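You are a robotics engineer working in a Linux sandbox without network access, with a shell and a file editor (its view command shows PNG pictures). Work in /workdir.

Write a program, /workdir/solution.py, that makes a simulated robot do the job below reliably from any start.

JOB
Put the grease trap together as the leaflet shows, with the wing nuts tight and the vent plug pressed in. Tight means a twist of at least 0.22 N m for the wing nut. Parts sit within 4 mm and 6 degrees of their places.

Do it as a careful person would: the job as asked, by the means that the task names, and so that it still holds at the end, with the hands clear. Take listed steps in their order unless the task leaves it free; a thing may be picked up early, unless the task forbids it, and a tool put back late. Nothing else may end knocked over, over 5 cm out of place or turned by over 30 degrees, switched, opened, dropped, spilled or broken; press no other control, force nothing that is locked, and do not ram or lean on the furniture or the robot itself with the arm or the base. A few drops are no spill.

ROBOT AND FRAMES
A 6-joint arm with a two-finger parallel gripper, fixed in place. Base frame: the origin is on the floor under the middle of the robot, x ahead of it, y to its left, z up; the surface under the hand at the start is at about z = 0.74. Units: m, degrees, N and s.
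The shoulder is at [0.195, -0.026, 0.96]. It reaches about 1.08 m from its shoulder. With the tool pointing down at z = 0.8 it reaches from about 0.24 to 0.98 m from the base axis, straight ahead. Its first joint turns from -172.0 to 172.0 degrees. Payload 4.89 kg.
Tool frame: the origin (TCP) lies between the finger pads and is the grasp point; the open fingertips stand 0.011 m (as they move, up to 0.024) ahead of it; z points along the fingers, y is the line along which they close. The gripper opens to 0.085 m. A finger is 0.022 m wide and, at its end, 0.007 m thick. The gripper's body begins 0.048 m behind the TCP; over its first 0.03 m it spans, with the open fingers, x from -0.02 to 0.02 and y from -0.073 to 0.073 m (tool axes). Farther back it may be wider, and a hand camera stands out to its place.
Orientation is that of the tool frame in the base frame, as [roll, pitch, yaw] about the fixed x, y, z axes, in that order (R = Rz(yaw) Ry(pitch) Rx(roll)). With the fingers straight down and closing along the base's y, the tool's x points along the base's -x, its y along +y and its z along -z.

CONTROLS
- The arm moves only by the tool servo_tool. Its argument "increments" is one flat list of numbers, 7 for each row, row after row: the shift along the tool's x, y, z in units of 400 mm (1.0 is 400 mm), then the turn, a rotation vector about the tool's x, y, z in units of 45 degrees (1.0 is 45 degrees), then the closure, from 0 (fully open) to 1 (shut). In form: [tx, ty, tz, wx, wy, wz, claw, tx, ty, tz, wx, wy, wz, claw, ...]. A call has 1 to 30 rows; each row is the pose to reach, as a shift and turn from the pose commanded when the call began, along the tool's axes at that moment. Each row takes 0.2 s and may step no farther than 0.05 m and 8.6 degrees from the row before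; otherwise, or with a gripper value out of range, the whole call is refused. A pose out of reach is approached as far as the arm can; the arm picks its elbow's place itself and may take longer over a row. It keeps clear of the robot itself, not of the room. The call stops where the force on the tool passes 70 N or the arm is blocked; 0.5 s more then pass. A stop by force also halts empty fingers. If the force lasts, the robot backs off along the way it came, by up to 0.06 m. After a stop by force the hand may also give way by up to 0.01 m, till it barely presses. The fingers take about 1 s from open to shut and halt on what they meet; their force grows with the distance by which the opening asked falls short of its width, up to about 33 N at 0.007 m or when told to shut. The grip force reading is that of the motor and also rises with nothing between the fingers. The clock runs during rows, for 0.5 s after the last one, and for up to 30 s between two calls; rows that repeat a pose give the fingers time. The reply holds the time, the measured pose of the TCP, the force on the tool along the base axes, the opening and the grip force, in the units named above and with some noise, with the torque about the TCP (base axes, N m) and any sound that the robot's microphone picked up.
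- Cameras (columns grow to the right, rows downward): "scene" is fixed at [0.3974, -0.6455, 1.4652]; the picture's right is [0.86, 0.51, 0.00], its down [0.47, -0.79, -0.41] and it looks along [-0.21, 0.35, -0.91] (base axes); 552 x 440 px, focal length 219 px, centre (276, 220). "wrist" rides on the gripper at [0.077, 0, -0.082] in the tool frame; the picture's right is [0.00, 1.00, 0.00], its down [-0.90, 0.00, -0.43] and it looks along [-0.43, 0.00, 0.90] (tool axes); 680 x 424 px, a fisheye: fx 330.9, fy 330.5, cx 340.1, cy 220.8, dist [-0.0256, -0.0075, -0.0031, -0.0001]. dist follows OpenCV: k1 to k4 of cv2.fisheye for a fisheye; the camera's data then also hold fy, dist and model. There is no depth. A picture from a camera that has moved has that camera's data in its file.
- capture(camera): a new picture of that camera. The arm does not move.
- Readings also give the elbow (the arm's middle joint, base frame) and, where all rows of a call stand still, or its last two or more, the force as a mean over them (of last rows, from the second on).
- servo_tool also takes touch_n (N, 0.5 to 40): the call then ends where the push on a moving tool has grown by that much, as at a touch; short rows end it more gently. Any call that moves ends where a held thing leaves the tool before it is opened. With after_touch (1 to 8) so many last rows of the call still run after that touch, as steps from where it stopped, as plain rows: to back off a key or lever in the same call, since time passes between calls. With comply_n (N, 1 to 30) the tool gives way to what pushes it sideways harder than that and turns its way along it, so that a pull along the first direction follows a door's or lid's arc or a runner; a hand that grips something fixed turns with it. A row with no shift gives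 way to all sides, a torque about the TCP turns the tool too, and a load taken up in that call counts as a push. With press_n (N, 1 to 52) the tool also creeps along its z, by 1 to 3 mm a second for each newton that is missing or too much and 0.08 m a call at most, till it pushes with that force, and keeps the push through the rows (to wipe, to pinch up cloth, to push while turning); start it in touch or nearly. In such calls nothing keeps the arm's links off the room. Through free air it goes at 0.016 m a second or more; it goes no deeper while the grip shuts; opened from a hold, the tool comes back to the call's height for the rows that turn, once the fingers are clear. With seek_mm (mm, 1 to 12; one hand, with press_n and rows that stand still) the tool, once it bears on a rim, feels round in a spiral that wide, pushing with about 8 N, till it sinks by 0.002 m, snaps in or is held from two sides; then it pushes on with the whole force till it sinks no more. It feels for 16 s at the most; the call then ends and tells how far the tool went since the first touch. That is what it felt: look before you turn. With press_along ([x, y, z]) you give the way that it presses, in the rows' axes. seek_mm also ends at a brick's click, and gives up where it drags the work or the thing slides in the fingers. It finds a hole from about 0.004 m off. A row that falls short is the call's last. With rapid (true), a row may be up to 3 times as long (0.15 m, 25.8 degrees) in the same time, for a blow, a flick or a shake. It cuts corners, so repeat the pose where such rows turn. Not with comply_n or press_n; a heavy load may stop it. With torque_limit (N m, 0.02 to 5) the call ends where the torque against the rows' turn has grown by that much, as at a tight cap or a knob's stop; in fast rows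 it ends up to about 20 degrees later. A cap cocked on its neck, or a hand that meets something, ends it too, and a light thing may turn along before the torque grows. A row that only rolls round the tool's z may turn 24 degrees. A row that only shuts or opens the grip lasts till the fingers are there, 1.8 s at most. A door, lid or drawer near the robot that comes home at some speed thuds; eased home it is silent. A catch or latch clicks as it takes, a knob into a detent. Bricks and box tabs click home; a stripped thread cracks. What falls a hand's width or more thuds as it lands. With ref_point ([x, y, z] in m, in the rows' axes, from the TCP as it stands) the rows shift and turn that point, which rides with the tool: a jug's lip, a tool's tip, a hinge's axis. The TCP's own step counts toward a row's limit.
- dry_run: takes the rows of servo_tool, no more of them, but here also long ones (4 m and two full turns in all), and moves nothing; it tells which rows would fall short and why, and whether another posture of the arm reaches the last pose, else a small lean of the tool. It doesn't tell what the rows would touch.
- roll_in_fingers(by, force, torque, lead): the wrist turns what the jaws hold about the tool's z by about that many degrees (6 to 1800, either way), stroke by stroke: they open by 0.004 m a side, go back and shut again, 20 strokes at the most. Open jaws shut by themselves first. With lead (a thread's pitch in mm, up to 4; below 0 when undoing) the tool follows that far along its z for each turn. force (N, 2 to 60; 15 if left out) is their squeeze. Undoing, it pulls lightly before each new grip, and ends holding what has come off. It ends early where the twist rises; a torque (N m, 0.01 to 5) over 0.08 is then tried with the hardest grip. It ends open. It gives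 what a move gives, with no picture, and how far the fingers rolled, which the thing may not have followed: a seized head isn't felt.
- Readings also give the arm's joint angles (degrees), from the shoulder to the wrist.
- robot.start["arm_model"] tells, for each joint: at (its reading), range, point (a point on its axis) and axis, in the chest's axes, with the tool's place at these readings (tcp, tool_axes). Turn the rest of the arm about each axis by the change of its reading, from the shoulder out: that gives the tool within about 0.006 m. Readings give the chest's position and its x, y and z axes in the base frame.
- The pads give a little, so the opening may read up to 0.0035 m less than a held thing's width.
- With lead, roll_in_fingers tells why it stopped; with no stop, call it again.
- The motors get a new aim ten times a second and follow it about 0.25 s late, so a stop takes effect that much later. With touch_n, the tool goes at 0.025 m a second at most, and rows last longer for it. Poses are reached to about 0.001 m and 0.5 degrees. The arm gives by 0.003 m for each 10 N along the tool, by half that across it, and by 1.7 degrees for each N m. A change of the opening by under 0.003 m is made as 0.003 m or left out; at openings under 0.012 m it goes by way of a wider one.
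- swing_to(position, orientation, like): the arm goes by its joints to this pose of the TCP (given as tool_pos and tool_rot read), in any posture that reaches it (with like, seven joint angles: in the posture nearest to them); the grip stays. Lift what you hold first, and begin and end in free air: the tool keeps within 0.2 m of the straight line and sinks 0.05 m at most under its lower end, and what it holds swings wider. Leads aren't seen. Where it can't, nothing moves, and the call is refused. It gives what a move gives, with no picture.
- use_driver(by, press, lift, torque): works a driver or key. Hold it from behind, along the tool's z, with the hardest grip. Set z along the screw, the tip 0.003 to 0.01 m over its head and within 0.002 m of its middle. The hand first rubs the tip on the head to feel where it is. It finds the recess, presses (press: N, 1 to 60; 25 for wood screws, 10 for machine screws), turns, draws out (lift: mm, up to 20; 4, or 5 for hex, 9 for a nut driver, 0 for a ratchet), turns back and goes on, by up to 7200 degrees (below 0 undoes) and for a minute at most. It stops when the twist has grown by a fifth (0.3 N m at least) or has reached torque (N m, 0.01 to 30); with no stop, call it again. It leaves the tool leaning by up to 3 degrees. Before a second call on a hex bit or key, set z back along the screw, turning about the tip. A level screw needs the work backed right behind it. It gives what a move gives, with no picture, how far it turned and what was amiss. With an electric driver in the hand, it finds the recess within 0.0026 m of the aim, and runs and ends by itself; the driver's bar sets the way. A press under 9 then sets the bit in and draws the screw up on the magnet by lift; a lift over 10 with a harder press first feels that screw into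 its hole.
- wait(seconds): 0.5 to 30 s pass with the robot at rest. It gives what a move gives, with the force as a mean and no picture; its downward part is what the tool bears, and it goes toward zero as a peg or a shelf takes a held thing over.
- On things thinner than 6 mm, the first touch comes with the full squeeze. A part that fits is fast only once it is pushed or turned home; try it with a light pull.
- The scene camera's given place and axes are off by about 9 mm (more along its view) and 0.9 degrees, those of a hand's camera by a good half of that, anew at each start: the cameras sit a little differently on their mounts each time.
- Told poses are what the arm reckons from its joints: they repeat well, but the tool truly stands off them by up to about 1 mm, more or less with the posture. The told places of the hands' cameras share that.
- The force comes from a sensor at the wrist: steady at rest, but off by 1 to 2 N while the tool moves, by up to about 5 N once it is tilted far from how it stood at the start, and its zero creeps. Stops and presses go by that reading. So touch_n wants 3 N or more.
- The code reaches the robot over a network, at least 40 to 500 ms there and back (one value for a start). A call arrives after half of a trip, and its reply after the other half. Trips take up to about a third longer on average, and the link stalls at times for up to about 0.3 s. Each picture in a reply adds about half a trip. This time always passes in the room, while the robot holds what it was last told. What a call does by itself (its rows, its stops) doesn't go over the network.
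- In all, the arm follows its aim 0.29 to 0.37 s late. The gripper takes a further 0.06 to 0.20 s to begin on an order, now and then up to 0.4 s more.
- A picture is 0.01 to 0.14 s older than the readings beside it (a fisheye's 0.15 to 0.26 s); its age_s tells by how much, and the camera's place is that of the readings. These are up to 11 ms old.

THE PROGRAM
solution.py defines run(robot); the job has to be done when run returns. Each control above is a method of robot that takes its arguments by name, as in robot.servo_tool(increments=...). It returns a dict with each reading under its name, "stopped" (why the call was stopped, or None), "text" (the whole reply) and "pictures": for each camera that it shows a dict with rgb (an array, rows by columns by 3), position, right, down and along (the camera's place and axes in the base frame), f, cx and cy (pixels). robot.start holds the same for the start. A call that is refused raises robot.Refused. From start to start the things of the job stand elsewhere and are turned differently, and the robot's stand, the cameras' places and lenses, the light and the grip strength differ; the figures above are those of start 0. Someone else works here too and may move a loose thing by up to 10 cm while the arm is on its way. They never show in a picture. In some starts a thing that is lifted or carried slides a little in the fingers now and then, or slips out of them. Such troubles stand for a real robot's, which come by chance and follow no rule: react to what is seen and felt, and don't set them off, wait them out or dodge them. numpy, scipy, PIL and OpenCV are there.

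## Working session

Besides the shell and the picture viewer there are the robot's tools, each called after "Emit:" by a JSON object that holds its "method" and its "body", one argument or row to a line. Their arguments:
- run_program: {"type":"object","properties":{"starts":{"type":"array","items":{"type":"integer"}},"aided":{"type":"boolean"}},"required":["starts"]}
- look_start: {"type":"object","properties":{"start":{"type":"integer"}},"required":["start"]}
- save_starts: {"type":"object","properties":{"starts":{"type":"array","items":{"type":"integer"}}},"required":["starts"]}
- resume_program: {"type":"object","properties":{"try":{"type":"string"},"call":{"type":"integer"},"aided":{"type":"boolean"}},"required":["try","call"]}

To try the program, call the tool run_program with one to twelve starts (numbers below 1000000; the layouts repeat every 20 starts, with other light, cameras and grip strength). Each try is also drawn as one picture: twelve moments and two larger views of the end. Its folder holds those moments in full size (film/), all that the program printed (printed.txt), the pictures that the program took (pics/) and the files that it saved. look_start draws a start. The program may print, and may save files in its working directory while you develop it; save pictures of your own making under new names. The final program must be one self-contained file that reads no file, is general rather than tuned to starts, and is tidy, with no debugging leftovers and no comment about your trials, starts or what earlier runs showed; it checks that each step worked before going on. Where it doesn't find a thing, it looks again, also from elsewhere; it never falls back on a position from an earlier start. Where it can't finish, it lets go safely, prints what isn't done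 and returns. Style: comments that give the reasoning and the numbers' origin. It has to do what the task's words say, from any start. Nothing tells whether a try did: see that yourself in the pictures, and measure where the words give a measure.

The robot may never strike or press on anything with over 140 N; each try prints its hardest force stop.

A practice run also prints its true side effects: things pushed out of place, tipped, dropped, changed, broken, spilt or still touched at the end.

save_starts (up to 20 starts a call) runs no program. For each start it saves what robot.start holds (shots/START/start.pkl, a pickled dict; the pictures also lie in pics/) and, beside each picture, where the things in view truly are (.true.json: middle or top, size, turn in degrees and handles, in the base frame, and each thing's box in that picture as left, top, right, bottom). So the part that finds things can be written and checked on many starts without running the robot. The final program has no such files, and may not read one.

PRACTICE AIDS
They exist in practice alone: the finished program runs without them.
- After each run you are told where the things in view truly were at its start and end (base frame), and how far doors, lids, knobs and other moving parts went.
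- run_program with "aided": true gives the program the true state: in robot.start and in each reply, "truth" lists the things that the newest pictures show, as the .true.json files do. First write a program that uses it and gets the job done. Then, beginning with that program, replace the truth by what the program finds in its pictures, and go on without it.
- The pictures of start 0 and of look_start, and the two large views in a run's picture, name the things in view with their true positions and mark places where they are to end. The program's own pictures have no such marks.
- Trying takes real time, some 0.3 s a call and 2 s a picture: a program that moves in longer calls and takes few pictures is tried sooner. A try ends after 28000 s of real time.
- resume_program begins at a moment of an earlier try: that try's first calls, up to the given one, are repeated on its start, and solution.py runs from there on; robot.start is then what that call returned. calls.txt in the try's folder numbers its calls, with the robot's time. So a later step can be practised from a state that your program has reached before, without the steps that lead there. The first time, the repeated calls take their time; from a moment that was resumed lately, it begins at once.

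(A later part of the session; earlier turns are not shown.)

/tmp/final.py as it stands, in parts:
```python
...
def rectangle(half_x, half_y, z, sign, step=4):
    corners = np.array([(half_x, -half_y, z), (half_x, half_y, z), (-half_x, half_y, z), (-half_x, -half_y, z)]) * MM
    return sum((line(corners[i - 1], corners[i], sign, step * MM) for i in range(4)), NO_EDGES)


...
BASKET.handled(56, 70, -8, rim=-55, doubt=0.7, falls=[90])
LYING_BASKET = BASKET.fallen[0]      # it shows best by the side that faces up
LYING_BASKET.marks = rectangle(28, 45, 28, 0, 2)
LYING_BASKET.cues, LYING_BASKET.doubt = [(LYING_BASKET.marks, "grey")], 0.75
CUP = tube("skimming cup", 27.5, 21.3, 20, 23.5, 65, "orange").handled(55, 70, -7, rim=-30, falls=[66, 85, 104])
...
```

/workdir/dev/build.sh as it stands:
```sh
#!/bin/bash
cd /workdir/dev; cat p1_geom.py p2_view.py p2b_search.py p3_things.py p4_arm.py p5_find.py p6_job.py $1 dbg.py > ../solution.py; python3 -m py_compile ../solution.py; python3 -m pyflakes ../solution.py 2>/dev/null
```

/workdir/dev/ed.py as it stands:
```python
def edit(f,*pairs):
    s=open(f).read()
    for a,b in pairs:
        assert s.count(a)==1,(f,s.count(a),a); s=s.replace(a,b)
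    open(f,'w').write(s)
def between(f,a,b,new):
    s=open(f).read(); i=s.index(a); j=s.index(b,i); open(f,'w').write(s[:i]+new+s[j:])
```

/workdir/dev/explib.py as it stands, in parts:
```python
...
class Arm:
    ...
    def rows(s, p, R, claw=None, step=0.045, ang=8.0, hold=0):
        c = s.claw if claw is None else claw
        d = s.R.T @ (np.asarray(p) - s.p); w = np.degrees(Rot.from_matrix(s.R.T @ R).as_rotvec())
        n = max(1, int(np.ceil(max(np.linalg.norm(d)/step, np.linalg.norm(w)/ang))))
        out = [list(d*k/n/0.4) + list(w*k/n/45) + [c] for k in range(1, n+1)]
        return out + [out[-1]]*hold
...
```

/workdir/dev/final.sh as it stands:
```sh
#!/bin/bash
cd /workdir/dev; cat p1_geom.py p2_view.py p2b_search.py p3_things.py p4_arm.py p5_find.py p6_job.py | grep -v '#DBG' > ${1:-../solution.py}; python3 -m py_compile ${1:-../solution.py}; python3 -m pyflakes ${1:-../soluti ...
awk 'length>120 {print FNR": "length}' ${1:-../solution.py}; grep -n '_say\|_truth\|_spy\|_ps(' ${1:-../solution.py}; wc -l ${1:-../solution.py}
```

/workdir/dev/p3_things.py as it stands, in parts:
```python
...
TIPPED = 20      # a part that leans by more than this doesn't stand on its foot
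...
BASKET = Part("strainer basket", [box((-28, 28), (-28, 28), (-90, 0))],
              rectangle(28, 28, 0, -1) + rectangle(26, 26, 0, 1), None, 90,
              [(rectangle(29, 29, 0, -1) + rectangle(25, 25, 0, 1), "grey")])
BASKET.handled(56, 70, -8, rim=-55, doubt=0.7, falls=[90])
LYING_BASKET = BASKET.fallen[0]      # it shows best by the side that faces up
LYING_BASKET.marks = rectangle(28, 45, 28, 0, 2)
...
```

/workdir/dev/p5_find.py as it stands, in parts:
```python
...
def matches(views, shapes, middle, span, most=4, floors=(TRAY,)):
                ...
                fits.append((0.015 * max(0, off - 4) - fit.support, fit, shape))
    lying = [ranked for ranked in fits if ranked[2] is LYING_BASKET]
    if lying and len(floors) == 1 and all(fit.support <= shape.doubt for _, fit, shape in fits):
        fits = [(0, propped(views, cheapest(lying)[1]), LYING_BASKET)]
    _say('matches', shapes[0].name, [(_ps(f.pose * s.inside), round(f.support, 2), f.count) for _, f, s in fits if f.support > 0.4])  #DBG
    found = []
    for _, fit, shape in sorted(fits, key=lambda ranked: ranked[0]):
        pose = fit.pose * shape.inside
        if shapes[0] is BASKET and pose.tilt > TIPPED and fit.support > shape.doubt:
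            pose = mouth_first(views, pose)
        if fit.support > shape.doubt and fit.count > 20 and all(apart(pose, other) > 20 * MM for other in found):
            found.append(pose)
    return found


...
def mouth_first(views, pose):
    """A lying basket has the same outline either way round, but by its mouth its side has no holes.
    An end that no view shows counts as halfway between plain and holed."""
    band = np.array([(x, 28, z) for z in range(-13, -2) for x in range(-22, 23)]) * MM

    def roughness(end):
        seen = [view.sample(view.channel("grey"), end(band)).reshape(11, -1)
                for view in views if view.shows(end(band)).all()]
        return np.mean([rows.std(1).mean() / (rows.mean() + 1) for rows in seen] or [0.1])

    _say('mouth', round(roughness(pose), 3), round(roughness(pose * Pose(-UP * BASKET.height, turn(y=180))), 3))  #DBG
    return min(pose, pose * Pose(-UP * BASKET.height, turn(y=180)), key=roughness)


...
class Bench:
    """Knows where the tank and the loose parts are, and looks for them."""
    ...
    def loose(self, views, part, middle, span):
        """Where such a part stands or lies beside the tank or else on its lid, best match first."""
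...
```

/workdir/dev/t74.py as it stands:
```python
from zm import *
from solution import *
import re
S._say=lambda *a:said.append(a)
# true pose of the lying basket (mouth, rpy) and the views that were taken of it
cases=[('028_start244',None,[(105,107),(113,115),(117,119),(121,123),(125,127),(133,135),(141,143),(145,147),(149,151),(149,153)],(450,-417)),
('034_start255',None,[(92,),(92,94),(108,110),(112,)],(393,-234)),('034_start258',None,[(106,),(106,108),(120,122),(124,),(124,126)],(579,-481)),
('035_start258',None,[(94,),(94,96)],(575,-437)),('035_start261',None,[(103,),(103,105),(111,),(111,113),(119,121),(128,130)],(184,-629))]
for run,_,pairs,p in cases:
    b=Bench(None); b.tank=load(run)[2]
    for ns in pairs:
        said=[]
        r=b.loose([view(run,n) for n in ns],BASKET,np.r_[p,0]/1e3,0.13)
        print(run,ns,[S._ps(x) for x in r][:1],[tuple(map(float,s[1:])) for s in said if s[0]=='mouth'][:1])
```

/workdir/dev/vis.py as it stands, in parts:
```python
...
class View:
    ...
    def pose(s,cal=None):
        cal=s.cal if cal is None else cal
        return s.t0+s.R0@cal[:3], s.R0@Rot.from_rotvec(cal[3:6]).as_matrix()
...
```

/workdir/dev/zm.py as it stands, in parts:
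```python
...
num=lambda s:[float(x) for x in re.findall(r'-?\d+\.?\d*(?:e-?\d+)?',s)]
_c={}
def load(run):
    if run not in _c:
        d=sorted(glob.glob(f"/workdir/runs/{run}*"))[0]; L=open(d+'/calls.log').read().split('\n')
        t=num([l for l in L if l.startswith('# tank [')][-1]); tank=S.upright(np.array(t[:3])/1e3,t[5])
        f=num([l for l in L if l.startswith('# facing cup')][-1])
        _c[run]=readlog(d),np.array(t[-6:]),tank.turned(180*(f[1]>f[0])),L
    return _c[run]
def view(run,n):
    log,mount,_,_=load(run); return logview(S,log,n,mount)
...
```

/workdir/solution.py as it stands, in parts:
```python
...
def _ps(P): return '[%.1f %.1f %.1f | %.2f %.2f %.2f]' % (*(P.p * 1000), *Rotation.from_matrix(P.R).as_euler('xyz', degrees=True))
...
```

```bash
cd /workdir/dev; python3 - <<'E'
from ed import edit
edit('p5_find.py',
('''    """A lying basket has the same outline either way round, but by its mouth its side has no holes.
    An end that no view shows counts as halfway between plain and holed."""
''','''    """A lying basket has the same outline either way round, but by its mouth its side has no holes.
    They are 8 mm apart, so they show in the second difference over 4 mm, which shading doesn't."""
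'''),
('''        return np.mean([rows.std(1).mean() / (rows.mean() + 1) for rows in seen] or [0.1])
''','''        ripples = [np.abs(rows[:, 8:] - 2 * rows[:, 4:-4] + rows[:, :-8]).mean() / (rows.mean() + 1) for rows in seen]
        return np.mean(ripples or [0.1])      # an end that no view shows counts as between plain and holed
'''))
E
./final.sh /tmp/final.py; ./build.sh x11.py; python3 t74.py | cut -c1-100
```

```text
1822 /tmp/final.py
028_start244 (105, 107) ['[452.5 -460.8 769.3 | 90.06 0.10 2.69]'] [(0.37400001287460327, 0.01899999
028_start244 (113, 115) ['[452.5 -461.2 766.9 | 90.81 -0.58 2.44]'] [(0.23000000417232513, 0.0020000
028_start244 (117, 119) ['[452.5 -456.0 773.8 | 90.64 -0.86 2.75]'] [(0.1, 0.017999999225139618)]
028_start244 (121, 123) ['[452.2 -462.7 768.2 | 88.71 -0.22 2.31]'] [(0.20600000023841858, 0.0080000
028_start244 (125, 127) ['[452.2 -461.9 768.8 | 89.20 1.05 2.68]'] [(0.16200000047683716, 0.00499999
028_start244 (133, 135) ['[453.8 -458.8 760.3 | 92.65 -1.26 2.49]'] [(0.003000000026077032, 0.202000
028_start244 (141, 143) ['[452.7 -463.2 767.6 | 88.47 -0.98 2.85]'] [(0.19499999284744263, 0.0130000
028_start244 (145, 147) ['[452.5 -461.5 769.1 | 89.53 1.11 2.69]'] [(0.19200000166893005, 0.00700000
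028_start244 (149, 151) ['[451.9 -461.3 767.9 | 91.12 0.39 2.44]'] [(0.22499999403953552, 0.00700000
028_start244 (149, 153) ['[451.5 -463.9 767.8 | 87.42 1.59 3.11]'] [(0.18299999833106995, 0.01200000
034_start255 (92,) ['[350.0 -235.5 766.7 | 105.27 -0.51 -87.49]'] [(0.5379999876022339, 0.0080000003
034_start255 (92, 94) ['[349.7 -235.5 767.3 | 105.21 -0.40 -87.50]'] [(0.5630000233650208, 0.0450000
034_start255 (108, 110) ['[348.6 -235.4 767.6 | 103.12 -0.68 -88.35]'] [(0.23499999940395355, 0.0089
034_start255 (112,) ['[354.3 -235.5 775.3 | 88.12 -1.61 -89.33]'] [(0.5440000295639038, 0.5329999923
034_start258 (106,) ['[589.7 -529.0 766.7 | 97.37 -12.78 15.30]'] [(0.39800000190734863, 0.017999999
034_start258 (106, 108) ['[590.4 -524.6 780.9 | 90.12 -21.52 15.79]'] [(0.028999999165534973, 0.5569
034_start258 (120, 122) ['[588.3 -525.6 779.6 | 89.46 -17.26 15.82]'] [(0.012000000104308128, 0.3149
034_start258 (124,) ['[590.0 -524.0 781.3 | 89.95 -21.25 15.84]'] [(0.4909999966621399, 0.0230000000
034_start258 (124, 126) ['[590.2 -524.6 780.2 | 90.13 -21.32 15.81]'] [(0.5059999823570251, 0.068000
035_start258 (94,) [] [(0.4490000009536743, 0.1)]
035_start258 (94, 96) ['[442.4 -437.3 788.7 | 79.25 0.58 -89.60]'] [(0.48399999737739563, 0.01899999
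035_start261 (103,) ['[190.7 -582.6 767.9 | 86.64 -0.44 172.64]'] [(0.02800000086426735, 0.499000012
035_start261 (103, 105) ['[191.1 -584.3 767.6 | 89.86 0.61 172.64]'] [(0.0430000014603138, 0.5130000
035_start261 (111,) ['[190.5 -584.6 765.4 | 90.67 -0.46 172.28]'] [(0.026000000536441803, 0.49700000
035_start261 (111, 113) ['[191.0 -584.0 766.7 | 90.59 0.42 172.58]'] [(0.02500000037252903, 0.535000
035_start261 (119, 121) ['[190.7 -584.1 766.8 | 90.49 0.22 172.83]'] [(0.026000000536441803, 0.52999
035_start261 (128, 130) ['[190.9 -584.2 767.0 | 90.43 0.01 172.53]'] [(0.027000000700354576, 0.53799
```

Emit:
{"method": "run_program", "body": {
  "starts": [258,261,254,263,264,265,266,267],
  "aided": true
}}

```text
start 258: the program ran to its end; ended at 340 s after 135 calls; force stops 0; side effects: none; picture: runs/036_start258/film.png
truly, at the start (base frame, m): grease trap tank middle [0.642, -0.249, 0.806], turned -177.0 degrees; blue baffle middle [0.752, -0.477, 0.791], turned -3.0 degrees; yellow baffle middle [0.632, -0.471, 0.791], turned -3.0 degrees; green baffle middle [0.692, -0.474, 0.791], turned -3.0 degrees; strainer basket middle [0.549, -0.443, 0.789], turned -93.0 degrees; skimming cup middle [0.544, -0.547, 0.776], turned -93.0 degrees; inlet pipe middle [0.732, -0.596, 0.771], turned -93.0 degrees; outlet pipe middle [0.647, -0.592, 0.786], turned -93.0 degrees; trap lid middle [0.71, 0.182, 0.771], turned -26.0 degrees; wing nut middle [0.463, -0.048, 0.751], turned 164.0 degrees; wing nut middle [0.615, -0.02, 0.754], turned -90.0 degrees; wing nut middle [0.675, -0.02, 0.754], turned -90.0 degrees; wing nut middle [0.735, -0.02, 0.754], turned -90.0 degrees; vent plug middle [0.795, -0.019, 0.758], turned -90.0 degrees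; grease trap parts tray middle [0.675, 0.06, 0.748], turned -90.0 degrees
truly, at the end (base frame, m): grease trap tank middle [0.642, -0.249, 0.806], turned -177.0 degrees; blue baffle middle [0.717, -0.246, 0.797], turned 3.0 degrees; yellow baffle middle [0.645, -0.25, 0.797], turned 3.0 degrees; green baffle middle [0.567, -0.253, 0.797], turned 3.0 degrees; strainer basket middle [0.682, -0.248, 0.795], turned 3.0 degrees; skimming cup middle [0.544, -0.547, 0.776], turned -93.0 degrees; inlet pipe middle [0.732, -0.596, 0.771], turned -93.0 degrees; outlet pipe middle [0.647, -0.592, 0.786], turned -93.0 degrees; trap lid middle [0.71, 0.182, 0.771], turned -26.0 degrees; wing nut middle [0.463, -0.048, 0.751], turned 164.0 degrees; wing nut middle [0.615, -0.02, 0.754], turned -90.0 degrees; wing nut middle [0.675, -0.02, 0.754], turned -90.0 degrees; wing nut middle [0.735, -0.02, 0.754], turned -90.0 degrees; vent plug middle [0.795, -0.019, 0.758], turned -90.0 degrees; grease trap leaflet middle [0.954, -0.314, 0.873], turned -93.0 degrees; grease trap parts tray middle [0.635, -0.517, 0.752], turned -93.0 degrees
DONE yellow baffle
DONE green baffle
DONE blue baffle
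Trouble: the arm was stopped: the held thing left the tool.
Trouble: the arm was stopped: the held thing left the tool.
DONE strainer basket

start 261: the program ran to its end; ended at 526 s after 187 calls; force stops 0; side effects: none; picture: runs/036_start261/film.png
truly, at the start (base frame, m): grease trap tank middle [0.389, -0.623, 0.806], turned 133.0 degrees; blue baffle middle [0.23, -0.854, 0.791], turned -38.0 degrees; yellow baffle middle [0.135, -0.781, 0.791], turned -38.0 degrees; green baffle middle [0.182, -0.818, 0.791], turned -38.0 degrees; strainer basket middle [0.083, -0.709, 0.789], turned -128.0 degrees; skimming cup middle [0.019, -0.792, 0.776], turned -128.0 degrees; inlet pipe middle [0.144, -0.94, 0.771], turned -128.0 degrees; outlet pipe middle [0.077, -0.888, 0.786], turned -128.0 degrees; trap lid middle [0.683, -0.343, 0.771], turned 164.0 degrees; wing nut middle [0.36, -0.448, 0.751], turned -37.0 degrees; wing nut middle [0.461, -0.419, 0.754], turned -136.0 degrees; wing nut middle [0.503, -0.462, 0.754], turned -136.0 degrees; wing nut middle [0.544, -0.506, 0.754], turned -136.0 degrees; vent plug middle [0.586, -0.549, 0.758], turned -137.0 degrees
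truly, at the end (base frame, m): grease trap tank middle [0.389, -0.623, 0.806], turned 133.0 degrees; blue baffle middle [0.441, -0.677, 0.797], turned -47.0 degrees; yellow baffle middle [0.391, -0.625, 0.797], turned -47.0 degrees; green baffle middle [0.337, -0.568, 0.797], turned -47.0 degrees; strainer basket middle [0.416, -0.65, 0.795], turned -137.0 degrees; skimming cup middle [0.015, -0.802, 0.776], turned -132.0 degrees; inlet pipe middle [0.144, -0.94, 0.771], turned -128.0 degrees; outlet pipe middle [0.077, -0.888, 0.786], turned -128.0 degrees; trap lid middle [0.683, -0.343, 0.771], turned 164.0 degrees; wing nut middle [0.36, -0.448, 0.751], turned -37.0 degrees; wing nut middle [0.461, -0.419, 0.754], turned -136.0 degrees; wing nut middle [0.503, -0.462, 0.754], turned -136.0 degrees; wing nut middle [0.544, -0.506, 0.754], turned -136.0 degrees; vent plug middle [0.586, -0.549, 0.758], turned -137.0 degrees; grease trap leaflet middle [0.607, -0.808, 0.873], turned -136.0 degrees; grease trap parts tray middle [0.561, -0.407, 0.748], turned -136.0 degrees
DONE yellow baffle
DONE green baffle
DONE blue baffle
Trouble: the arm was stopped: the held thing left the tool.
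Trouble: the arm was stopped: row 23 (row 23: the arm would meet the robot's body; short by 0.005 m and 5.0 degrees).
Trouble: the arm was stopped: the held thing left the tool.
DONE strainer basket

start 254: the program ran to its end; ended at 292 s after 118 calls; force stops 0; side effects: none; picture: runs/036_start254/film.png
truly, at the start (base frame, m): grease trap tank middle [0.557, -0.512, 0.806], turned -68.0 degrees; blue baffle middle [0.447, -0.776, 0.791], turned -41.0 degrees; yellow baffle middle [0.356, -0.698, 0.791], turned -41.0 degrees; green baffle middle [0.401, -0.737, 0.791], turned -41.0 degrees; strainer basket middle [0.308, -0.624, 0.789], turned -131.0 degrees; skimming cup middle [0.239, -0.703, 0.776], turned -131.0 degrees; inlet pipe middle [0.357, -0.857, 0.771], turned -131.0 degrees; outlet pipe middle [0.293, -0.802, 0.786], turned -131.0 degrees; trap lid middle [0.915, -0.23, 0.771], turned -134.0 degrees; wing nut middle [0.484, -0.219, 0.751], turned 45.0 degrees; wing nut middle [0.704, -0.308, 0.754], turned -135.0 degrees; wing nut middle [0.746, -0.35, 0.754], turned -135.0 degrees; wing nut middle [0.788, -0.392, 0.754], turned -135.0 degrees; vent plug middle [0.831, -0.435, 0.758], turned -135.0 degrees
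truly, at the end (base frame, m): grease trap tank middle [0.557, -0.512, 0.806], turned -68.0 degrees; blue baffle middle [0.529, -0.443, 0.797], turned 112.0 degrees; yellow baffle middle [0.555, -0.51, 0.797], turned 112.0 degrees; green baffle middle [0.585, -0.582, 0.797], turned 112.0 degrees; strainer basket middle [0.287, -0.65, 0.797], turned -132.0 degrees; skimming cup middle [0.239, -0.703, 0.776], turned -131.0 degrees; inlet pipe middle [0.357, -0.857, 0.771], turned -131.0 degrees; outlet pipe middle [0.293, -0.802, 0.786], turned -131.0 degrees; trap lid middle [0.915, -0.23, 0.771], turned -134.0 degrees; wing nut middle [0.484, -0.219, 0.751], turned 45.0 degrees; wing nut middle [0.704, -0.308, 0.754], turned -135.0 degrees; wing nut middle [0.746, -0.35, 0.754], turned -135.0 degrees; wing nut middle [0.788, -0.392, 0.754], turned -135.0 degrees; vent plug middle [0.831, -0.435, 0.758], turned -135.0 degrees; grease trap leaflet middle [0.833, -0.659, 0.873], turned -135.0 degrees
DONE yellow baffle
DONE green baffle
DONE blue baffle
Trouble: the arm was stopped: the held thing left the tool.
Trouble: search budget.
FAILED strainer basket search budget

start 263: the program ran to its end; ended at 314 s after 124 calls; force stops 0; side effects: none; picture: runs/036_start263/film.png
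truly, at the start (base frame, m): grease trap tank middle [0.696, 0.004, 0.806], turned -87.0 degrees; blue baffle middle [0.84, -0.265, 0.791], turned 0.0 degrees; yellow baffle middle [0.72, -0.265, 0.791], turned 0.0 degrees; green baffle middle [0.78, -0.265, 0.791], turned 0.0 degrees; strainer basket middle [0.635, -0.24, 0.789], turned -90.0 degrees; skimming cup middle [0.635, -0.345, 0.776], turned -90.0 degrees; inlet pipe middle [0.825, -0.385, 0.771], turned -90.0 degrees; outlet pipe middle [0.74, -0.385, 0.786], turned -90.0 degrees; trap lid middle [0.593, 0.388, 0.77], turned 171.0 degrees; wing nut middle [0.581, 0.252, 0.754], turned -90.0 degrees; wing nut middle [0.641, 0.252, 0.754], turned -90.0 degrees; wing nut middle [0.701, 0.253, 0.754], turned -90.0 degrees; vent plug middle [0.821, 0.253, 0.758], turned -90.0 degrees; grease trap parts tray middle [0.725, -0.31, 0.752], turned -90.0 degrees
truly, at the end (base frame, m): grease trap tank middle [0.696, 0.004, 0.806], turned -87.0 degrees; blue baffle middle [0.693, 0.078, 0.797], turned 93.0 degrees; yellow baffle middle [0.696, 0.006, 0.797], turned 93.0 degrees; green baffle middle [0.699, -0.072, 0.797], turned 93.0 degrees; strainer basket middle [0.694, 0.041, 0.795], turned -177.0 degrees; skimming cup middle [0.635, -0.345, 0.776], turned -90.0 degrees; inlet pipe middle [0.825, -0.385, 0.771], turned -90.0 degrees; outlet pipe middle [0.74, -0.385, 0.786], turned -90.0 degrees; trap lid middle [0.593, 0.388, 0.77], turned 171.0 degrees; wing nut middle [0.581, 0.252, 0.754], turned -90.0 degrees; wing nut middle [0.641, 0.252, 0.754], turned -90.0 degrees; wing nut middle [0.701, 0.253, 0.754], turned -90.0 degrees; wing nut middle [0.761, 0.253, 0.754], turned -90.0 degrees; vent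 plug middle [0.821, 0.253, 0.758], turned -90.0 degrees; grease trap leaflet middle [1.017, -0.046, 0.873], turned -93.0 degrees; grease trap parts tray middle [0.701, 0.333, 0.748], turned -90.0 degrees
DONE yellow baffle
DONE green baffle
DONE blue baffle
Trouble: the arm was stopped: the held thing left the tool.
Trouble: the arm was stopped: the held thing left the tool.
DONE strainer basket

start 264: the program ran to its end; ended at 388 s after 152 calls; force stops 0; side effects: none; picture: runs/036_start264/film.png
truly, at the start (base frame, m): grease trap tank middle [0.586, -0.274, 0.806], turned -5.0 degrees; blue baffle middle [0.719, -0.481, 0.791], turned 23.0 degrees; yellow baffle middle [0.608, -0.528, 0.791], turned 23.0 degrees; green baffle middle [0.663, -0.504, 0.791], turned 23.0 degrees; strainer basket middle [0.52, -0.538, 0.789], turned -67.0 degrees; skimming cup middle [0.561, -0.634, 0.776], turned -67.0 degrees; inlet pipe middle [0.752, -0.597, 0.771], turned -67.0 degrees; outlet pipe middle [0.673, -0.63, 0.786], turned -67.0 degrees; trap lid middle [0.569, 0.139, 0.771], turned 32.0 degrees; wing nut middle [0.524, -0.072, 0.754], turned -149.0 degrees; wing nut middle [0.589, -0.013, 0.754], turned -69.0 degrees; wing nut middle [0.645, 0.008, 0.754], turned -69.0 degrees; wing nut middle [0.701, 0.03, 0.754], turned -69.0 degrees; vent plug middle [0.757, 0.051, 0.758], turned -69.0 degrees; grease trap parts tray middle [0.617, 0.083, 0.748], turned -69.0 degrees
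truly, at the end (base frame, m): grease trap tank middle [0.586, -0.274, 0.806], turned -5.0 degrees; blue baffle middle [0.511, -0.268, 0.797], turned -5.0 degrees; yellow baffle middle [0.583, -0.274, 0.797], turned -5.0 degrees; green baffle middle [0.66, -0.281, 0.797], turned -5.0 degrees; strainer basket middle [0.548, -0.269, 0.795], turned -5.0 degrees; skimming cup middle [0.561, -0.634, 0.776], turned -67.0 degrees; inlet pipe middle [0.751, -0.597, 0.771], turned -67.0 degrees; outlet pipe middle [0.673, -0.63, 0.786], turned -67.0 degrees; trap lid middle [0.569, 0.139, 0.771], turned 32.0 degrees; wing nut middle [0.524, -0.072, 0.754], turned -149.0 degrees; wing nut middle [0.589, -0.013, 0.754], turned -69.0 degrees; wing nut middle [0.645, 0.008, 0.754], turned -69.0 degrees; wing nut middle [0.701, 0.03, 0.754], turned -69.0 degrees; vent plug middle [0.757, 0.051, 0.758], turned -69.0 degrees; grease trap parts tray middle [0.63, -0.567, 0.752], turned -67.0 degrees; grease trap leaflet middle [0.958, -0.239, 0.873], turned -93.0 degrees
DONE yellow baffle
DONE green baffle
Trouble: the arm was stopped: stopped in row 6: the held thing left the tool; the commanded pose is now the measured one.
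DONE blue baffle
Trouble: the arm was stopped: the held thing left the tool.
Trouble: the arm was stopped: the held thing left the tool.
DONE strainer basket

start 265: the program ran to its end; ended at 300 s after 124 calls; force stops 0; side effects: none; picture: runs/036_start265/film.png
truly, at the start (base frame, m): grease trap tank middle [0.646, -0.116, 0.806], turned 173.0 degrees; blue baffle middle [0.809, -0.357, 0.791], turned -2.0 degrees; yellow baffle middle [0.689, -0.353, 0.791], turned -2.0 degrees; green baffle middle [0.749, -0.355, 0.791], turned -2.0 degrees; strainer basket middle [0.605, -0.325, 0.789], turned -92.0 degrees; skimming cup middle [0.601, -0.43, 0.776], turned -92.0 degrees; inlet pipe middle [0.79, -0.477, 0.771], turned -92.0 degrees; outlet pipe middle [0.705, -0.473, 0.786], turned -92.0 degrees; trap lid middle [0.695, 0.346, 0.771], turned 67.0 degrees; wing nut middle [0.558, 0.048, 0.751], turned -116.0 degrees; wing nut middle [0.665, 0.13, 0.754], turned -90.0 degrees; wing nut middle [0.725, 0.13, 0.754], turned -90.0 degrees; wing nut middle [0.785, 0.13, 0.754], turned -90.0 degrees; vent plug middle [0.845, 0.13, 0.758], turned -90.0 degrees
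truly, at the end (base frame, m): grease trap tank middle [0.646, -0.116, 0.806], turned 173.0 degrees; blue baffle middle [0.721, -0.123, 0.797], turned -6.0 degrees; yellow baffle middle [0.649, -0.116, 0.797], turned -7.0 degrees; green baffle middle [0.571, -0.106, 0.797], turned -7.0 degrees; strainer basket middle [0.685, -0.12, 0.795], turned -97.0 degrees; skimming cup middle [0.601, -0.43, 0.776], turned -92.0 degrees; inlet pipe middle [0.79, -0.477, 0.771], turned -92.0 degrees; outlet pipe middle [0.705, -0.473, 0.786], turned -92.0 degrees; trap lid middle [0.695, 0.346, 0.771], turned 67.0 degrees; wing nut middle [0.558, 0.048, 0.751], turned -116.0 degrees; wing nut middle [0.665, 0.13, 0.754], turned -90.0 degrees; wing nut middle [0.725, 0.13, 0.754], turned -90.0 degrees; wing nut middle [0.785, 0.13, 0.754], turned -90.0 degrees; vent plug middle [0.845, 0.13, 0.758], turned -90.0 degrees; grease trap leaflet middle [1.024, -0.138, 0.873], turned -90.0 degrees; grease trap parts tray middle [0.693, -0.398, 0.752], turned -92.0 degrees
DONE yellow baffle
DONE green baffle
DONE blue baffle
Trouble: the arm was stopped: the held thing left the tool.
Trouble: the arm was stopped: the held thing left the tool.
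DONE strainer basket

start 266: the program ran to its end; ended at 520 s after 171 calls; force stops 0; side effects: none; picture: runs/036_start266/film.png
truly, at the start (base frame, m): grease trap tank middle [0.456, 0.483, 0.806], turned 40.0 degrees; blue baffle middle [0.707, 0.372, 0.791], turned 51.0 degrees; yellow baffle middle [0.631, 0.279, 0.791], turned 51.0 degrees; green baffle middle [0.669, 0.325, 0.791], turned 51.0 degrees; strainer basket middle [0.557, 0.229, 0.789], turned -39.0 degrees; skimming cup middle [0.639, 0.163, 0.776], turned -39.0 degrees; inlet pipe middle [0.79, 0.284, 0.771], turned -39.0 degrees; outlet pipe middle [0.736, 0.219, 0.786], turned -39.0 degrees; trap lid middle [0.296, 0.835, 0.768], turned 42.0 degrees; wing nut middle [0.235, 0.382, 0.751], turned -144.0 degrees; wing nut middle [0.283, 0.641, 0.754], turned -47.0 degrees; wing nut middle [0.327, 0.681, 0.754], turned -47.0 degrees; wing nut middle [0.371, 0.722, 0.754], turned -47.0 degrees; vent plug middle [0.415, 0.763, 0.758], turned -47.0 degrees; grease trap parts tray middle [0.669, 0.254, 0.752], turned -39.0 degrees
truly, at the end (base frame, m): grease trap tank middle [0.456, 0.483, 0.806], turned 40.0 degrees; blue baffle middle [0.398, 0.434, 0.797], turned 40.0 degrees; yellow baffle middle [0.453, 0.48, 0.797], turned 40.0 degrees; green baffle middle [0.512, 0.531, 0.797], turned 41.0 degrees; strainer basket middle [0.426, 0.458, 0.795], turned -140.0 degrees; skimming cup middle [0.639, 0.163, 0.776], turned -39.0 degrees; inlet pipe middle [0.79, 0.284, 0.771], turned -39.0 degrees; outlet pipe middle [0.736, 0.219, 0.786], turned -39.0 degrees; trap lid middle [0.296, 0.835, 0.768], turned 42.0 degrees; wing nut middle [0.235, 0.382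, 0.751], turned -144.0 degrees; wing nut middle [0.283, 0.641, 0.754], turned -47.0 degrees; wing nut middle [0.327, 0.681, 0.754], turned -47.0 degrees; wing nut middle [0.371, 0.722, 0.754], turned -47.0 degrees; vent plug middle [0.415, 0.763, 0.758], turned -47.0 degrees; grease trap leaflet middle [0.743, 0.637, 0.873], turned -44.0 degrees; grease trap parts tray middle [0.669, 0.254, 0.752], turned -39.0 degrees
DONE yellow baffle
DONE green baffle
DONE blue baffle
Trouble: the arm was stopped: the held thing left the tool.
Trouble: the arm was stopped: the held thing left the tool.
DONE strainer basket

start 267: the program ran to its end; ended at 402 s after 164 calls; force stops 0; side effects: none; picture: runs/036_start267/film.png
truly, at the start (base frame, m): grease trap tank middle [0.656, -0.209, 0.806], turned -26.0 degrees; blue baffle middle [0.795, -0.472, 0.791], turned 11.0 degrees; yellow baffle middle [0.678, -0.495, 0.791], turned 11.0 degrees; green baffle middle [0.737, -0.484, 0.791], turned 11.0 degrees; strainer basket middle [0.59, -0.487, 0.789], turned -79.0 degrees; skimming cup middle [0.61, -0.59, 0.776], turned -79.0 degrees; inlet pipe middle [0.804, -0.592, 0.771], turned -79.0 degrees; outlet pipe middle [0.721, -0.609, 0.786], turned -79.0 degrees; trap lid middle [0.785, 0.187, 0.771], turned 19.0 degrees; wing nut middle [0.465, 0.012, 0.751], turned 29.0 degrees; wing nut middle [0.665, 0.03, 0.754], turned -90.0 degrees; wing nut middle [0.725, 0.03, 0.754], turned -90.0 degrees; wing nut middle [0.785, 0.03, 0.754], turned -90.0 degrees; vent plug middle [0.845, 0.03, 0.758], turned -90.0 degrees; grease trap parts tray middle [0.691, -0.538, 0.752], turned -79.0 degrees
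truly, at the end (base frame, m): grease trap tank middle [0.656, -0.209, 0.806], turned -26.0 degrees; blue baffle middle [0.587, -0.177, 0.797], turned -26.0 degrees; yellow baffle middle [0.652, -0.208, 0.797], turned -26.0 degrees; green baffle middle [0.722, -0.242, 0.797], turned -26.0 degrees; strainer basket middle [0.621, -0.192, 0.795], turned -26.0 degrees; skimming cup middle [0.61, -0.59, 0.776], turned -79.0 degrees; inlet pipe middle [0.804, -0.592, 0.771], turned -79.0 degrees; outlet pipe middle [0.721, -0.609, 0.786], turned -79.0 degrees; trap lid middle [0.785, 0.187, 0.771], turned 19.0 degrees; wing nut middle [0.465, 0.012, 0.751], turned 29.0 degrees; wing nut middle [0.665, 0.03, 0.754], turned -90.0 degrees; wing nut middle [0.725, 0.03, 0.754], turned -90.0 degrees; wing nut middle [0.785, 0.03, 0.754], turned -90.0 degrees; vent plug middle [0.845, 0.03, 0.758], turned -90.0 degrees; grease trap parts tray middle [0.725, 0.11, 0.748], turned -90.0 degrees; grease trap leaflet middle [1.022, -0.172, 0.873], turned -91.0 degrees
DONE yellow baffle
DONE green baffle
DONE blue baffle
Trouble: the arm was stopped: the held thing left the tool.
Trouble: the arm was stopped: the held thing left the tool.
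DONE strainer basket
```

```bash
cd /workdir/dev; mkdir -p old/src036; cp p*.py old/src036/; python3 - <<'E'
from ed import edit
edit('p3_things.py',("doubt=0.7, falls=[90])\nLYING","doubt=0.7, falls=[90, 35])\nLYING"))
edit('p5_find.py',("if shapes[0] is BASKET and pose.tilt > TIPPED and fit.support > shape.doubt:","if shapes[0] is BASKET and pose.tilt > 60 and fit.support > shape.doubt:"))
E
./build.sh x11.py; cat > t76.py <<'E'
from zm import *
from solution import *
import time
S._say=lambda *a:said.append(a)
for d in sorted(glob.glob('/workdir/runs/03[23]_start*')):
    run=d.split('/')[-1]; L=load(run)[3]
    i=[k for k,l in enumerate(L) if l.startswith('# matches strainer')][1]
    n=int(L[i-1].split()[0]); p=np.array(num(L[i].split("'")[1])[:3])/1e3
    near=num([l for l in L[i:] if l.startswith('# near')][0])[:3]
    b=Bench(None); b.tank=load(run)[2]; said=[]; t=time.time()
    r=b.loose([view(run,n)],BASKET,np.array(near)/1e3,0.13)
    fits=sorted([(float(x[1]),round(num(x[0])[3])) for x in said[0][2]])[::-1][:4]
    print(run,n,[round(x.tilt) for x in r],fits,'%.1fs'%(time.time()-t))
    _c.clear() if False else None
    import zm; zm._c.clear()
for run,ns in [('034_start254',(110,)),('034_start254',(118,120)),('034_start254',(126,128))]:
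    b=Bench(None); b.tank=load(run)[2]; said=[]
    print(run,ns,[S._ps(x) for x in b.loose([view(run,n) for n in ns],BASKET,np.array([.286,-.649,0]),0.13)])
E
python3 t76.py
```

```text
032_start412 81 [0] [(1.0, 0), (0.68, 92), (0.63, 92), (0.5, 35)] 0.3s
032_start413 93 [0] [(0.97, 0), (0.6, 83), (0.57, 93), (0.54, 36)] 0.2s
032_start414 99 [0] [(1.0, 0), (0.64, 92), (0.5, 90), (0.5, 33)] 0.3s
032_start415 80 [0] [(0.96, 0), (0.61, 88), (0.46, 36), (0.43, 34)] 0.3s
032_start416 81 [0] [(1.0, 0), (0.63, 32), (0.59, 87), (0.53, 88)] 0.3s
032_start417 80 [] [(0.46, 101)] 1.4s
032_start418 80 [0] [(1.0, 0), (0.57, 32), (0.56, 95), (0.51, 93)] 0.3s
032_start419 84 [0] [(1.0, 0), (0.62, 93), (0.6, 0), (0.57, 33)] 0.3s
032_start420 88 [0] [(0.98, 0), (0.56, 87), (0.54, 104), (0.54, 0)] 0.3s
032_start421 87 [0] [(0.97, 0), (0.57, 103), (0.48, 88), (0.44, 37)] 0.3s
032_start422 80 [0] [(0.98, 0), (0.69, 91), (0.55, 92), (0.54, 31)] 0.2s
032_start423 79 [0] [(1.0, 0), (0.67, 0), (0.62, 92), (0.53, 31)] 0.2s
033_start424 82 [0] [(1.0, 0), (0.66, 89), (0.53, 82), (0.45, 39)] 0.3s
033_start425 88 [0] [(1.0, 0), (0.7, 93), (0.66, 31), (0.53, 89)] 0.3s
033_start426 80 [0] [(0.94, 0), (0.62, 0), (0.55, 87), (0.5, 43)] 0.3s
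033_start427 80 [0] [(0.95, 0), (0.69, 90), (0.63, 88), (0.51, 81)] 0.3s
033_start428 83 [0] [(0.98, 0), (0.64, 93), (0.57, 33), (0.49, 97)] 0.3s
033_start429 82 [0] [(1.0, 0), (0.61, 90), (0.56, 0), (0.53, 0)] 0.3s
033_start430 92 [0] [(0.92, 0), (0.66, 90), (0.54, 37), (0.47, 0)] 0.3s
033_start431 80 [0] [(0.92, 0), (0.63, 91), (0.61, 88), (0.48, 103)] 0.3s
033_start432 79 [0] [(0.95, 0), (0.48, 91), (0.45, 31), (0.44, 0)] 0.3s
033_start433 80 [0] [(0.94, 0), (0.72, 91), (0.59, 90), (0.52, 86)] 0.3s
033_start434 82 [0] [(1.0, 0), (0.59, 90), (0.54, 89), (0.54, 33)] 0.3s
033_start435 79 [0] [(1.0, 0), (0.63, 87), (0.6, 90), (0.6, 34)] 0.3s
034_start254 (110,) ['[258.1 -700.0 764.0 | 103.26 -8.11 -37.61]']
034_start254 (118, 120) ['[265.3 -669.0 832.4 | 37.26 1.45 -45.46]']
034_start254 (126, 128) []
```

```bash
cd /workdir/dev; python3 - <<'E'
from ed import edit
edit('p3_things.py',('''LYING_BASKET = BASKET.fallen[0]      # it shows best by the side that faces up
LYING_BASKET.marks = rectangle(28, 45, 28, 0, 2)
''','''LYING_BASKET, LEANING_BASKET = BASKET.fallen      # its holes give a wrong fit some support too, hence more doubt
LEANING_BASKET.doubt = BASKET.doubt
LYING_BASKET.marks = rectangle(28, 45, 28, 0, 2)      # it shows best by the side that faces up
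'''))
edit('p5_find.py',("if shapes[0] is BASKET and pose.tilt > 60 and fit.support > shape.doubt:","if shapes[0] is BASKET and pose.tilt > 60 and fit.support > shape.doubt:"))
E
./final.sh /tmp/final.py; ./build.sh x11.py
```

```text
1823 /tmp/final.py
```

Emit:
{"method": "run_program", "body": {
  "starts": [254,268,269,270],
  "aided": true
}}

```text
start 254: the program ran to its end; ended at 304 s after 127 calls; force stops 0; side effects: none; picture: runs/037_start254/film.png
truly, at the start (base frame, m): grease trap tank middle [0.557, -0.512, 0.806], turned -68.0 degrees; blue baffle middle [0.447, -0.776, 0.791], turned -41.0 degrees; yellow baffle middle [0.356, -0.698, 0.791], turned -41.0 degrees; green baffle middle [0.401, -0.737, 0.791], turned -41.0 degrees; strainer basket middle [0.308, -0.624, 0.789], turned -131.0 degrees; skimming cup middle [0.239, -0.703, 0.776], turned -131.0 degrees; inlet pipe middle [0.357, -0.857, 0.771], turned -131.0 degrees; outlet pipe middle [0.293, -0.802, 0.786], turned -131.0 degrees; trap lid middle [0.915, -0.23, 0.771], turned -134.0 degrees; wing nut middle [0.484, -0.219, 0.751], turned 45.0 degrees; wing nut middle [0.704, -0.308, 0.754], turned -135.0 degrees; wing nut middle [0.746, -0.35, 0.754], turned -135.0 degrees; wing nut middle [0.788, -0.392, 0.754], turned -135.0 degrees; vent plug middle [0.831, -0.435, 0.758], turned -135.0 degrees
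truly, at the end (base frame, m): grease trap tank middle [0.557, -0.512, 0.806], turned -68.0 degrees; blue baffle middle [0.529, -0.443, 0.797], turned 112.0 degrees; yellow baffle middle [0.555, -0.51, 0.797], turned 112.0 degrees; green baffle middle [0.585, -0.582, 0.797], turned 112.0 degrees; strainer basket middle [0.542, -0.478, 0.795], turned -158.0 degrees; skimming cup middle [0.239, -0.703, 0.776], turned -131.0 degrees; inlet pipe middle [0.357, -0.857, 0.771], turned -131.0 degrees; outlet pipe middle [0.293, -0.802, 0.786], turned -131.0 degrees; trap lid middle [0.915, -0.23, 0.771], turned -134.0 degrees; wing nut middle [0.484, -0.219, 0.751], turned 45.0 degrees; wing nut middle [0.704, -0.308, 0.754], turned -135.0 degrees; wing nut middle [0.746, -0.35, 0.754], turned -135.0 degrees; wing nut middle [0.788, -0.392, 0.754], turned -135.0 degrees; vent plug middle [0.831, -0.435, 0.758], turned -135.0 degrees; grease trap leaflet middle [0.833, -0.659, 0.873], turned -135.0 degrees; grease trap parts tray middle [0.803, -0.293, 0.748], turned -135.0 degrees
DONE yellow baffle
DONE green baffle
DONE blue baffle
Trouble: the arm was stopped: the held thing left the tool.
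Trouble: the arm was stopped: the held thing left the tool.
DONE strainer basket

start 268: the program ran to its end; ended at 485 s after 168 calls; force stops 0; side effects: none; picture: runs/037_start268/film.png
truly, at the start (base frame, m): grease trap tank middle [0.638, -0.103, 0.806], turned -38.0 degrees; blue baffle middle [0.817, -0.405, 0.791], turned -4.0 degrees; yellow baffle middle [0.698, -0.396, 0.791], turned -4.0 degrees; green baffle middle [0.758, -0.4, 0.791], turned -4.0 degrees; strainer basket middle [0.615, -0.364, 0.789], turned -94.0 degrees; skimming cup middle [0.607, -0.469, 0.776], turned -94.0 degrees; inlet pipe middle [0.793, -0.523, 0.771], turned -94.0 degrees; outlet pipe middle [0.708, -0.517, 0.786], turned -94.0 degrees; trap lid middle [0.814, 0.304, 0.771], turned -5.0 degrees; wing nut middle [0.5, 0.159, 0.751], turned -143.0 degrees; wing nut middle [0.665, 0.13, 0.754], turned -90.0 degrees; wing nut middle [0.725, 0.13, 0.754], turned -90.0 degrees; wing nut middle [0.785, 0.13, 0.754], turned -90.0 degrees; vent plug middle [0.845, 0.13, 0.758], turned -90.0 degrees; grease trap parts tray middle [0.725, 0.21, 0.748], turned -90.0 degrees
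truly, at the end (base frame, m): grease trap tank middle [0.638, -0.103, 0.806], turned -38.0 degrees; blue baffle middle [0.578, -0.057, 0.797], turned 142.0 degrees; yellow baffle middle [0.634, -0.102, 0.797], turned 142.0 degrees; green baffle middle [0.696, -0.149, 0.797], turned 142.0 degrees; strainer basket middle [0.608, -0.081, 0.795], turned -38.0 degrees; skimming cup middle [0.595, -0.478, 0.776], turned -75.0 degrees; inlet pipe middle [0.793, -0.523, 0.771], turned -94.0 degrees; outlet pipe middle [0.708, -0.517, 0.786], turned -94.0 degrees; trap lid middle [0.814, 0.304, 0.771], turned -5.0 degrees; wing nut middle [0.5, 0.159, 0.751], turned -143.0 degrees; wing nut middle [0.665, 0.13, 0.754], turned -90.0 degrees; wing nut middle [0.725, 0.13, 0.754], turned -90.0 degrees; wing nut middle [0.785, 0.13, 0.754], turned -90.0 degrees; vent plug middle [0.845, 0.13, 0.758], turned -90.0 degrees; grease trap parts tray middle [0.725, 0.21, 0.748], turned -90.0 degrees; grease trap leaflet middle [1.003, -0.112, 0.873], turned -88.0 degrees
DONE yellow baffle
DONE green baffle
DONE blue baffle
Trouble: the arm was stopped: the held thing left the tool.
Trouble: the arm was stopped: the held thing left the tool.
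DONE strainer basket

start 269: the program ran to its end; ended at 333 s after 138 calls; force stops 0; side effects: none; picture: runs/037_start269/film.png
truly, at the start (base frame, m): grease trap tank middle [0.542, 0.472, 0.806], turned -111.0 degrees; blue baffle middle [0.799, 0.364, 0.791], turned 41.0 degrees; yellow baffle middle [0.709, 0.285, 0.791], turned 41.0 degrees; green baffle middle [0.754, 0.324, 0.791], turned 41.0 degrees; strainer basket middle [0.628, 0.248, 0.789], turned -49.0 degrees; skimming cup middle [0.697, 0.169, 0.776], turned -49.0 degrees; inlet pipe middle [0.867, 0.264, 0.771], turned -49.0 degrees; outlet pipe middle [0.803, 0.208, 0.786], turned -49.0 degrees; trap lid middle [0.338, 0.863, 0.771], turned 6.0 degrees; wing nut middle [0.293, 0.485, 0.751], turned 178.0 degrees; wing nut middle [0.378, 0.633, 0.754], turned -45.0 degrees; wing nut middle [0.421, 0.675, 0.754], turned -45.0 degrees; wing nut middle [0.463, 0.718, 0.754], turned -45.0 degrees; vent plug middle [0.505, 0.76, 0.758], turned -45.0 degrees
truly, at the end (base frame, m): grease trap tank middle [0.542, 0.472, 0.806], turned -111.0 degrees; blue baffle middle [0.57, 0.541, 0.797], turned 69.0 degrees; yellow baffle middle [0.543, 0.474, 0.797], turned 69.0 degrees; green baffle middle [0.515, 0.401, 0.797], turned 69.0 degrees; strainer basket middle [0.556, 0.509, 0.795], turned -21.0 degrees; skimming cup middle [0.697, 0.169, 0.776], turned -49.0 degrees; inlet pipe middle [0.867, 0.264, 0.771], turned -49.0 degrees; outlet pipe middle [0.803, 0.208, 0.786], turned -49.0 degrees; trap lid middle [0.338, 0.863, 0.771], turned 6.0 degrees; wing nut middle [0.293, 0.485, 0.751], turned 178.0 degrees; wing nut middle [0.378, 0.633, 0.754],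 turned -45.0 degrees; wing nut middle [0.421, 0.675, 0.754], turned -45.0 degrees; wing nut middle [0.463, 0.718, 0.754], turned -45.0 degrees; vent plug middle [0.505, 0.76, 0.758], turned -45.0 degrees; grease trap leaflet middle [0.82, 0.644, 0.873], turned -55.0 degrees; grease trap parts tray middle [0.364, 0.732, 0.748], turned -45.0 degrees
DONE yellow baffle
Trouble: the green baffle has slid in the fingers.
DONE green baffle
DONE blue baffle
Trouble: the arm was stopped: the held thing left the tool.
Trouble: the arm was stopped: the held thing left the tool.
DONE strainer basket

start 270: the program ran to its end; ended at 394 s after 141 calls; force stops 0; side effects: none; picture: runs/037_start270/film.png
truly, at the start (base frame, m): grease trap tank middle [0.557, 0.006, 0.806], turned 9.0 degrees; blue baffle middle [0.668, -0.231, 0.791], turned 8.0 degrees; yellow baffle middle [0.549, -0.247, 0.791], turned 8.0 degrees; green baffle middle [0.608, -0.239, 0.791], turned 8.0 degrees; strainer basket middle [0.461, -0.234, 0.789], turned -82.0 degrees; skimming cup middle [0.475, -0.338, 0.776], turned -82.0 degrees; inlet pipe middle [0.669, -0.352, 0.771], turned -82.0 degrees; outlet pipe middle [0.585, -0.364, 0.786], turned -82.0 degrees; trap lid middle [0.565, 0.389, 0.771], turned -9.0 degrees; wing nut middle [0.484, 0.188, 0.754], turned -160.0 degrees; wing nut middle [0.555, 0.235, 0.754], turned -89.0 degrees; wing nut middle [0.615, 0.236, 0.754], turned -89.0 degrees; wing nut middle [0.675, 0.237, 0.754], turned -89.0 degrees; vent plug middle [0.735, 0.239, 0.758], turned -89.0 degrees; grease trap parts tray middle [0.56, -0.291, 0.752], turned -82.0 degrees; grease trap leaflet middle [0.897, -0.055, 0.873], turned -94.0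 degrees
truly, at the end (base frame, m): grease trap tank middle [0.557, 0.006, 0.806], turned 9.0 degrees; blue baffle middle [0.482, -0.004, 0.797], turned 9.0 degrees; yellow baffle middle [0.554, 0.004, 0.797], turned 9.0 degrees; green baffle middle [0.63, 0.016, 0.797], turned 9.0 degrees; strainer basket middle [0.519, 0.0, 0.795], turned 8.0 degrees; skimming cup middle [0.475, -0.338, 0.776], turned -82.0 degrees; inlet pipe middle [0.669, -0.352, 0.771], turned -82.0 degrees; outlet pipe middle [0.584, -0.364, 0.786], turned -82.0 degrees; trap lid middle [0.565, 0.389, 0.771], turned -9.0 degrees; wing nut middle [0.484, 0.188, 0.754], turned -160.0 degrees; wing nut middle [0.555, 0.235, 0.754], turned -89.0 degrees; wing nut middle [0.615, 0.236, 0.754], turned -89.0 degrees; wing nut middle [0.675, 0.237, 0.754], turned -89.0 degrees; vent plug middle [0.735, 0.239, 0.758], turned -89.0 degrees; grease trap parts tray middle [0.56, -0.291, 0.752], turned -82.0 degrees; grease trap leaflet middle [0.897, -0.055, 0.873], turned -94.0 degrees
DONE yellow baffle
DONE green baffle
DONE blue baffle
Trouble: the arm was stopped: the held thing left the tool.
Trouble: the arm was stopped: the held thing left the tool.
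DONE strainer basket
```

```bash
cd /workdir/dev; mkdir -p old/src037; cp p*.py old/src037/; ./final.sh; python3 unused.py ../solution.py; cp ../solution.py old/final_038.py; diff old/final_033.py ../solution.py
```

```text
1823 ../solution.py
unused global run
647,649c647,650
< BASKET.handled(56, 70, -8, rim=-55, doubt=0.7, falls=[90])
< LYING_BASKET = BASKET.fallen[0]      # it shows best by the side that faces up
< LYING_BASKET.marks = rectangle(28, 45, 28, 0, 2)
---
> BASKET.handled(56, 70, -8, rim=-55, doubt=0.7, falls=[90, 35])
> LYING_BASKET, LEANING_BASKET = BASKET.fallen      # its holes give a wrong fit some support too, hence more doubt
> LEANING_BASKET.doubt = BASKET.doubt
> LYING_BASKET.marks = rectangle(28, 45, 28, 0, 2)      # it shows best by the side that faces up
908a910,912
>     lying = [ranked for ranked in fits if ranked[2] is LYING_BASKET]
>     if lying and len(floors) == 1 and all(fit.support <= shape.doubt for _, fit, shape in fits):
>         fits = [(0, propped(views, cheapest(lying)[1]), LYING_BASKET)]
912c916
<         if shapes[0] is BASKET and pose.tilt > TIPPED and fit.support > shape.doubt:
---
>         if shapes[0] is BASKET and pose.tilt > 60 and fit.support > shape.doubt:
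918a923,934
> def propped(views, fit):
>     """The fit of a lying basket, tried anew from tilted guesses. If it is propped on a rim or a clip,
>     a level guess gets caught on the rows of its holes."""
>     shape = LYING_BASKET
>     for _ in range(2):
>         middle = fit.pose.at_height(shape.level + 8 * MM)      # half of a rim's height
>         fits = [fit_edges(views, shape, middle * Pose([x * MM, 0, 0], turn(a, b)), shape.leeway, ROUGH)
>                 for a, b, x in product((-12, 0, 12), (-12, 0, 12), (-5, 5))]
>         fit = best_of(other for other in [fit, *fits] if -4 * MM < other.pose.p[2] - shape.level < 15 * MM) or fit
>     return fit
> 
> 
920c936,937
<     """A lying basket has the same outline either way round, but by its mouth its side has no holes."""
---
>     """A lying basket has the same outline either way round, but by its mouth its side has no holes.
>     They are 8 mm apart, so they show in the second difference over 4 mm, which shading doesn't."""
924c941,944
<         return sum(view.sample(view.channel("grey"), end(band)).reshape(11, -1).std(1).mean() for view in views)
---
>         seen = [view.sample(view.channel("grey"), end(band)).reshape(11, -1)
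>                 for view in views if view.shows(end(band)).all()]
>         ripples = [np.abs(rows[:, 8:] - 2 * rows[:, 4:-4] + rows[:, :-8]).mean() / (rows.mean() + 1) for rows in seen]
>         return np.mean(ripples or [0.1])      # an end that no view shows counts as between plain and holed
1150,1152c1170,1172
<     def look_for(self, place, distance, yaw):
<         """A slanting view of a loose part. Its sight line passes the level of the tank's rim 50 mm to
<         the side; if the rim is there, the camera looks straight down or, failing that, from elsewhere."""
---
>     def look_for(self, place, height, yaw):
>         """A slanting view of a loose part, from about that height. Its sight line passes the level of the tank's rim
>         50 mm to the side; if the rim is there, the camera looks straight down or, failing that, from elsewhere."""
1155c1175
<         return self.look_at(place.p, distance, *(free if free and place.p[2] < TANK_TOP else ways)[0][:2])
---
>         return self.look_at(place.p, height - place.p[2], *(free if free and place.p[2] < TANK_TOP else ways)[0][:2])
1326c1346
<             far = bench.look_for(place, 1.07 - place.p[2], bench.outward(pose.yaw + 90))
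---
>             far = bench.look_for(place, 1.07, bench.outward(pose.yaw + 90))
1329c1349
<                 side = bench.look_for(seen or place, 1.02 - place.p[2], bench.outward(pose.yaw))
---
>                 side = bench.look_for(seen or place, 1.02, bench.outward(pose.yaw))
1379c1399
<         down in a better direction, and a small one may be fetched there by any side."""
---
>         down in a better direction. It may be fetched there by its middle or its foot, a small one by any side."""
1380a1401,1402
>         if part is BASKET and abs(pose.R[2, 0]) > 0.1:      # propped along one side, it needs the whole opening
>             width = FULL_OPENING - 16 * MM
1383a1406
>         yaws = pose.yaw + np.arange(90, 450, 180 if fallen else 15)
1389d1411
<             yaws = pose.yaw + np.arange(90, 450, 180 if fallen else 15)
1400,1403c1422,1426
<         if not part.long and width > WING_THICKNESS and apart(pose, Pose(spare)) > 30 * MM:
<             middle = pose(UP * (part.top - part.height) / 2)
<             cost, _, pitch, hand = self.stances(pose, middle, width, floor, range(0, 360, 15))[0]
<             ways.append((cost + 80, hand, hand_rotation(best_yaw, pitch)))
---
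>         middle, foot = pose(UP * (part.top - part.height) / 2), pose(UP * (15 * MM - part.height))
>         if width > WING_THICKNESS and apart(Pose(middle), Pose(spare)) > 30 * MM:
>             for point, sides in [(middle, yaws), (foot, yaws)] if part.long else [(middle, range(0, 360, 15))]:
>                 cost, _, pitch, hand = self.stances(pose, point, width, floor, sides)[0]
>                 ways.append((cost + 80, hand, hand_rotation(best_yaw, pitch)))
```

```bash
cd /workdir/dev; python3 - <<'E'
from ed import edit
edit('p5_find.py',("if shapes[0] is BASKET and pose.tilt > 60 and fit.support > shape.doubt:","if shapes[0] is BASKET and pose.tilt > 60 and fit.support > shape.doubt:      # a leaning one shows its mouth"))
E
./final.sh; cp ../solution.py old/final_038.py; md5sum ../solution.py; grep -n "open(\|pickle\|truth\|import os" ../solution.py
```

```text
1823 ../solution.py
6a9c0815273579bf1cf2f09a037d639c  ../solution.py
```

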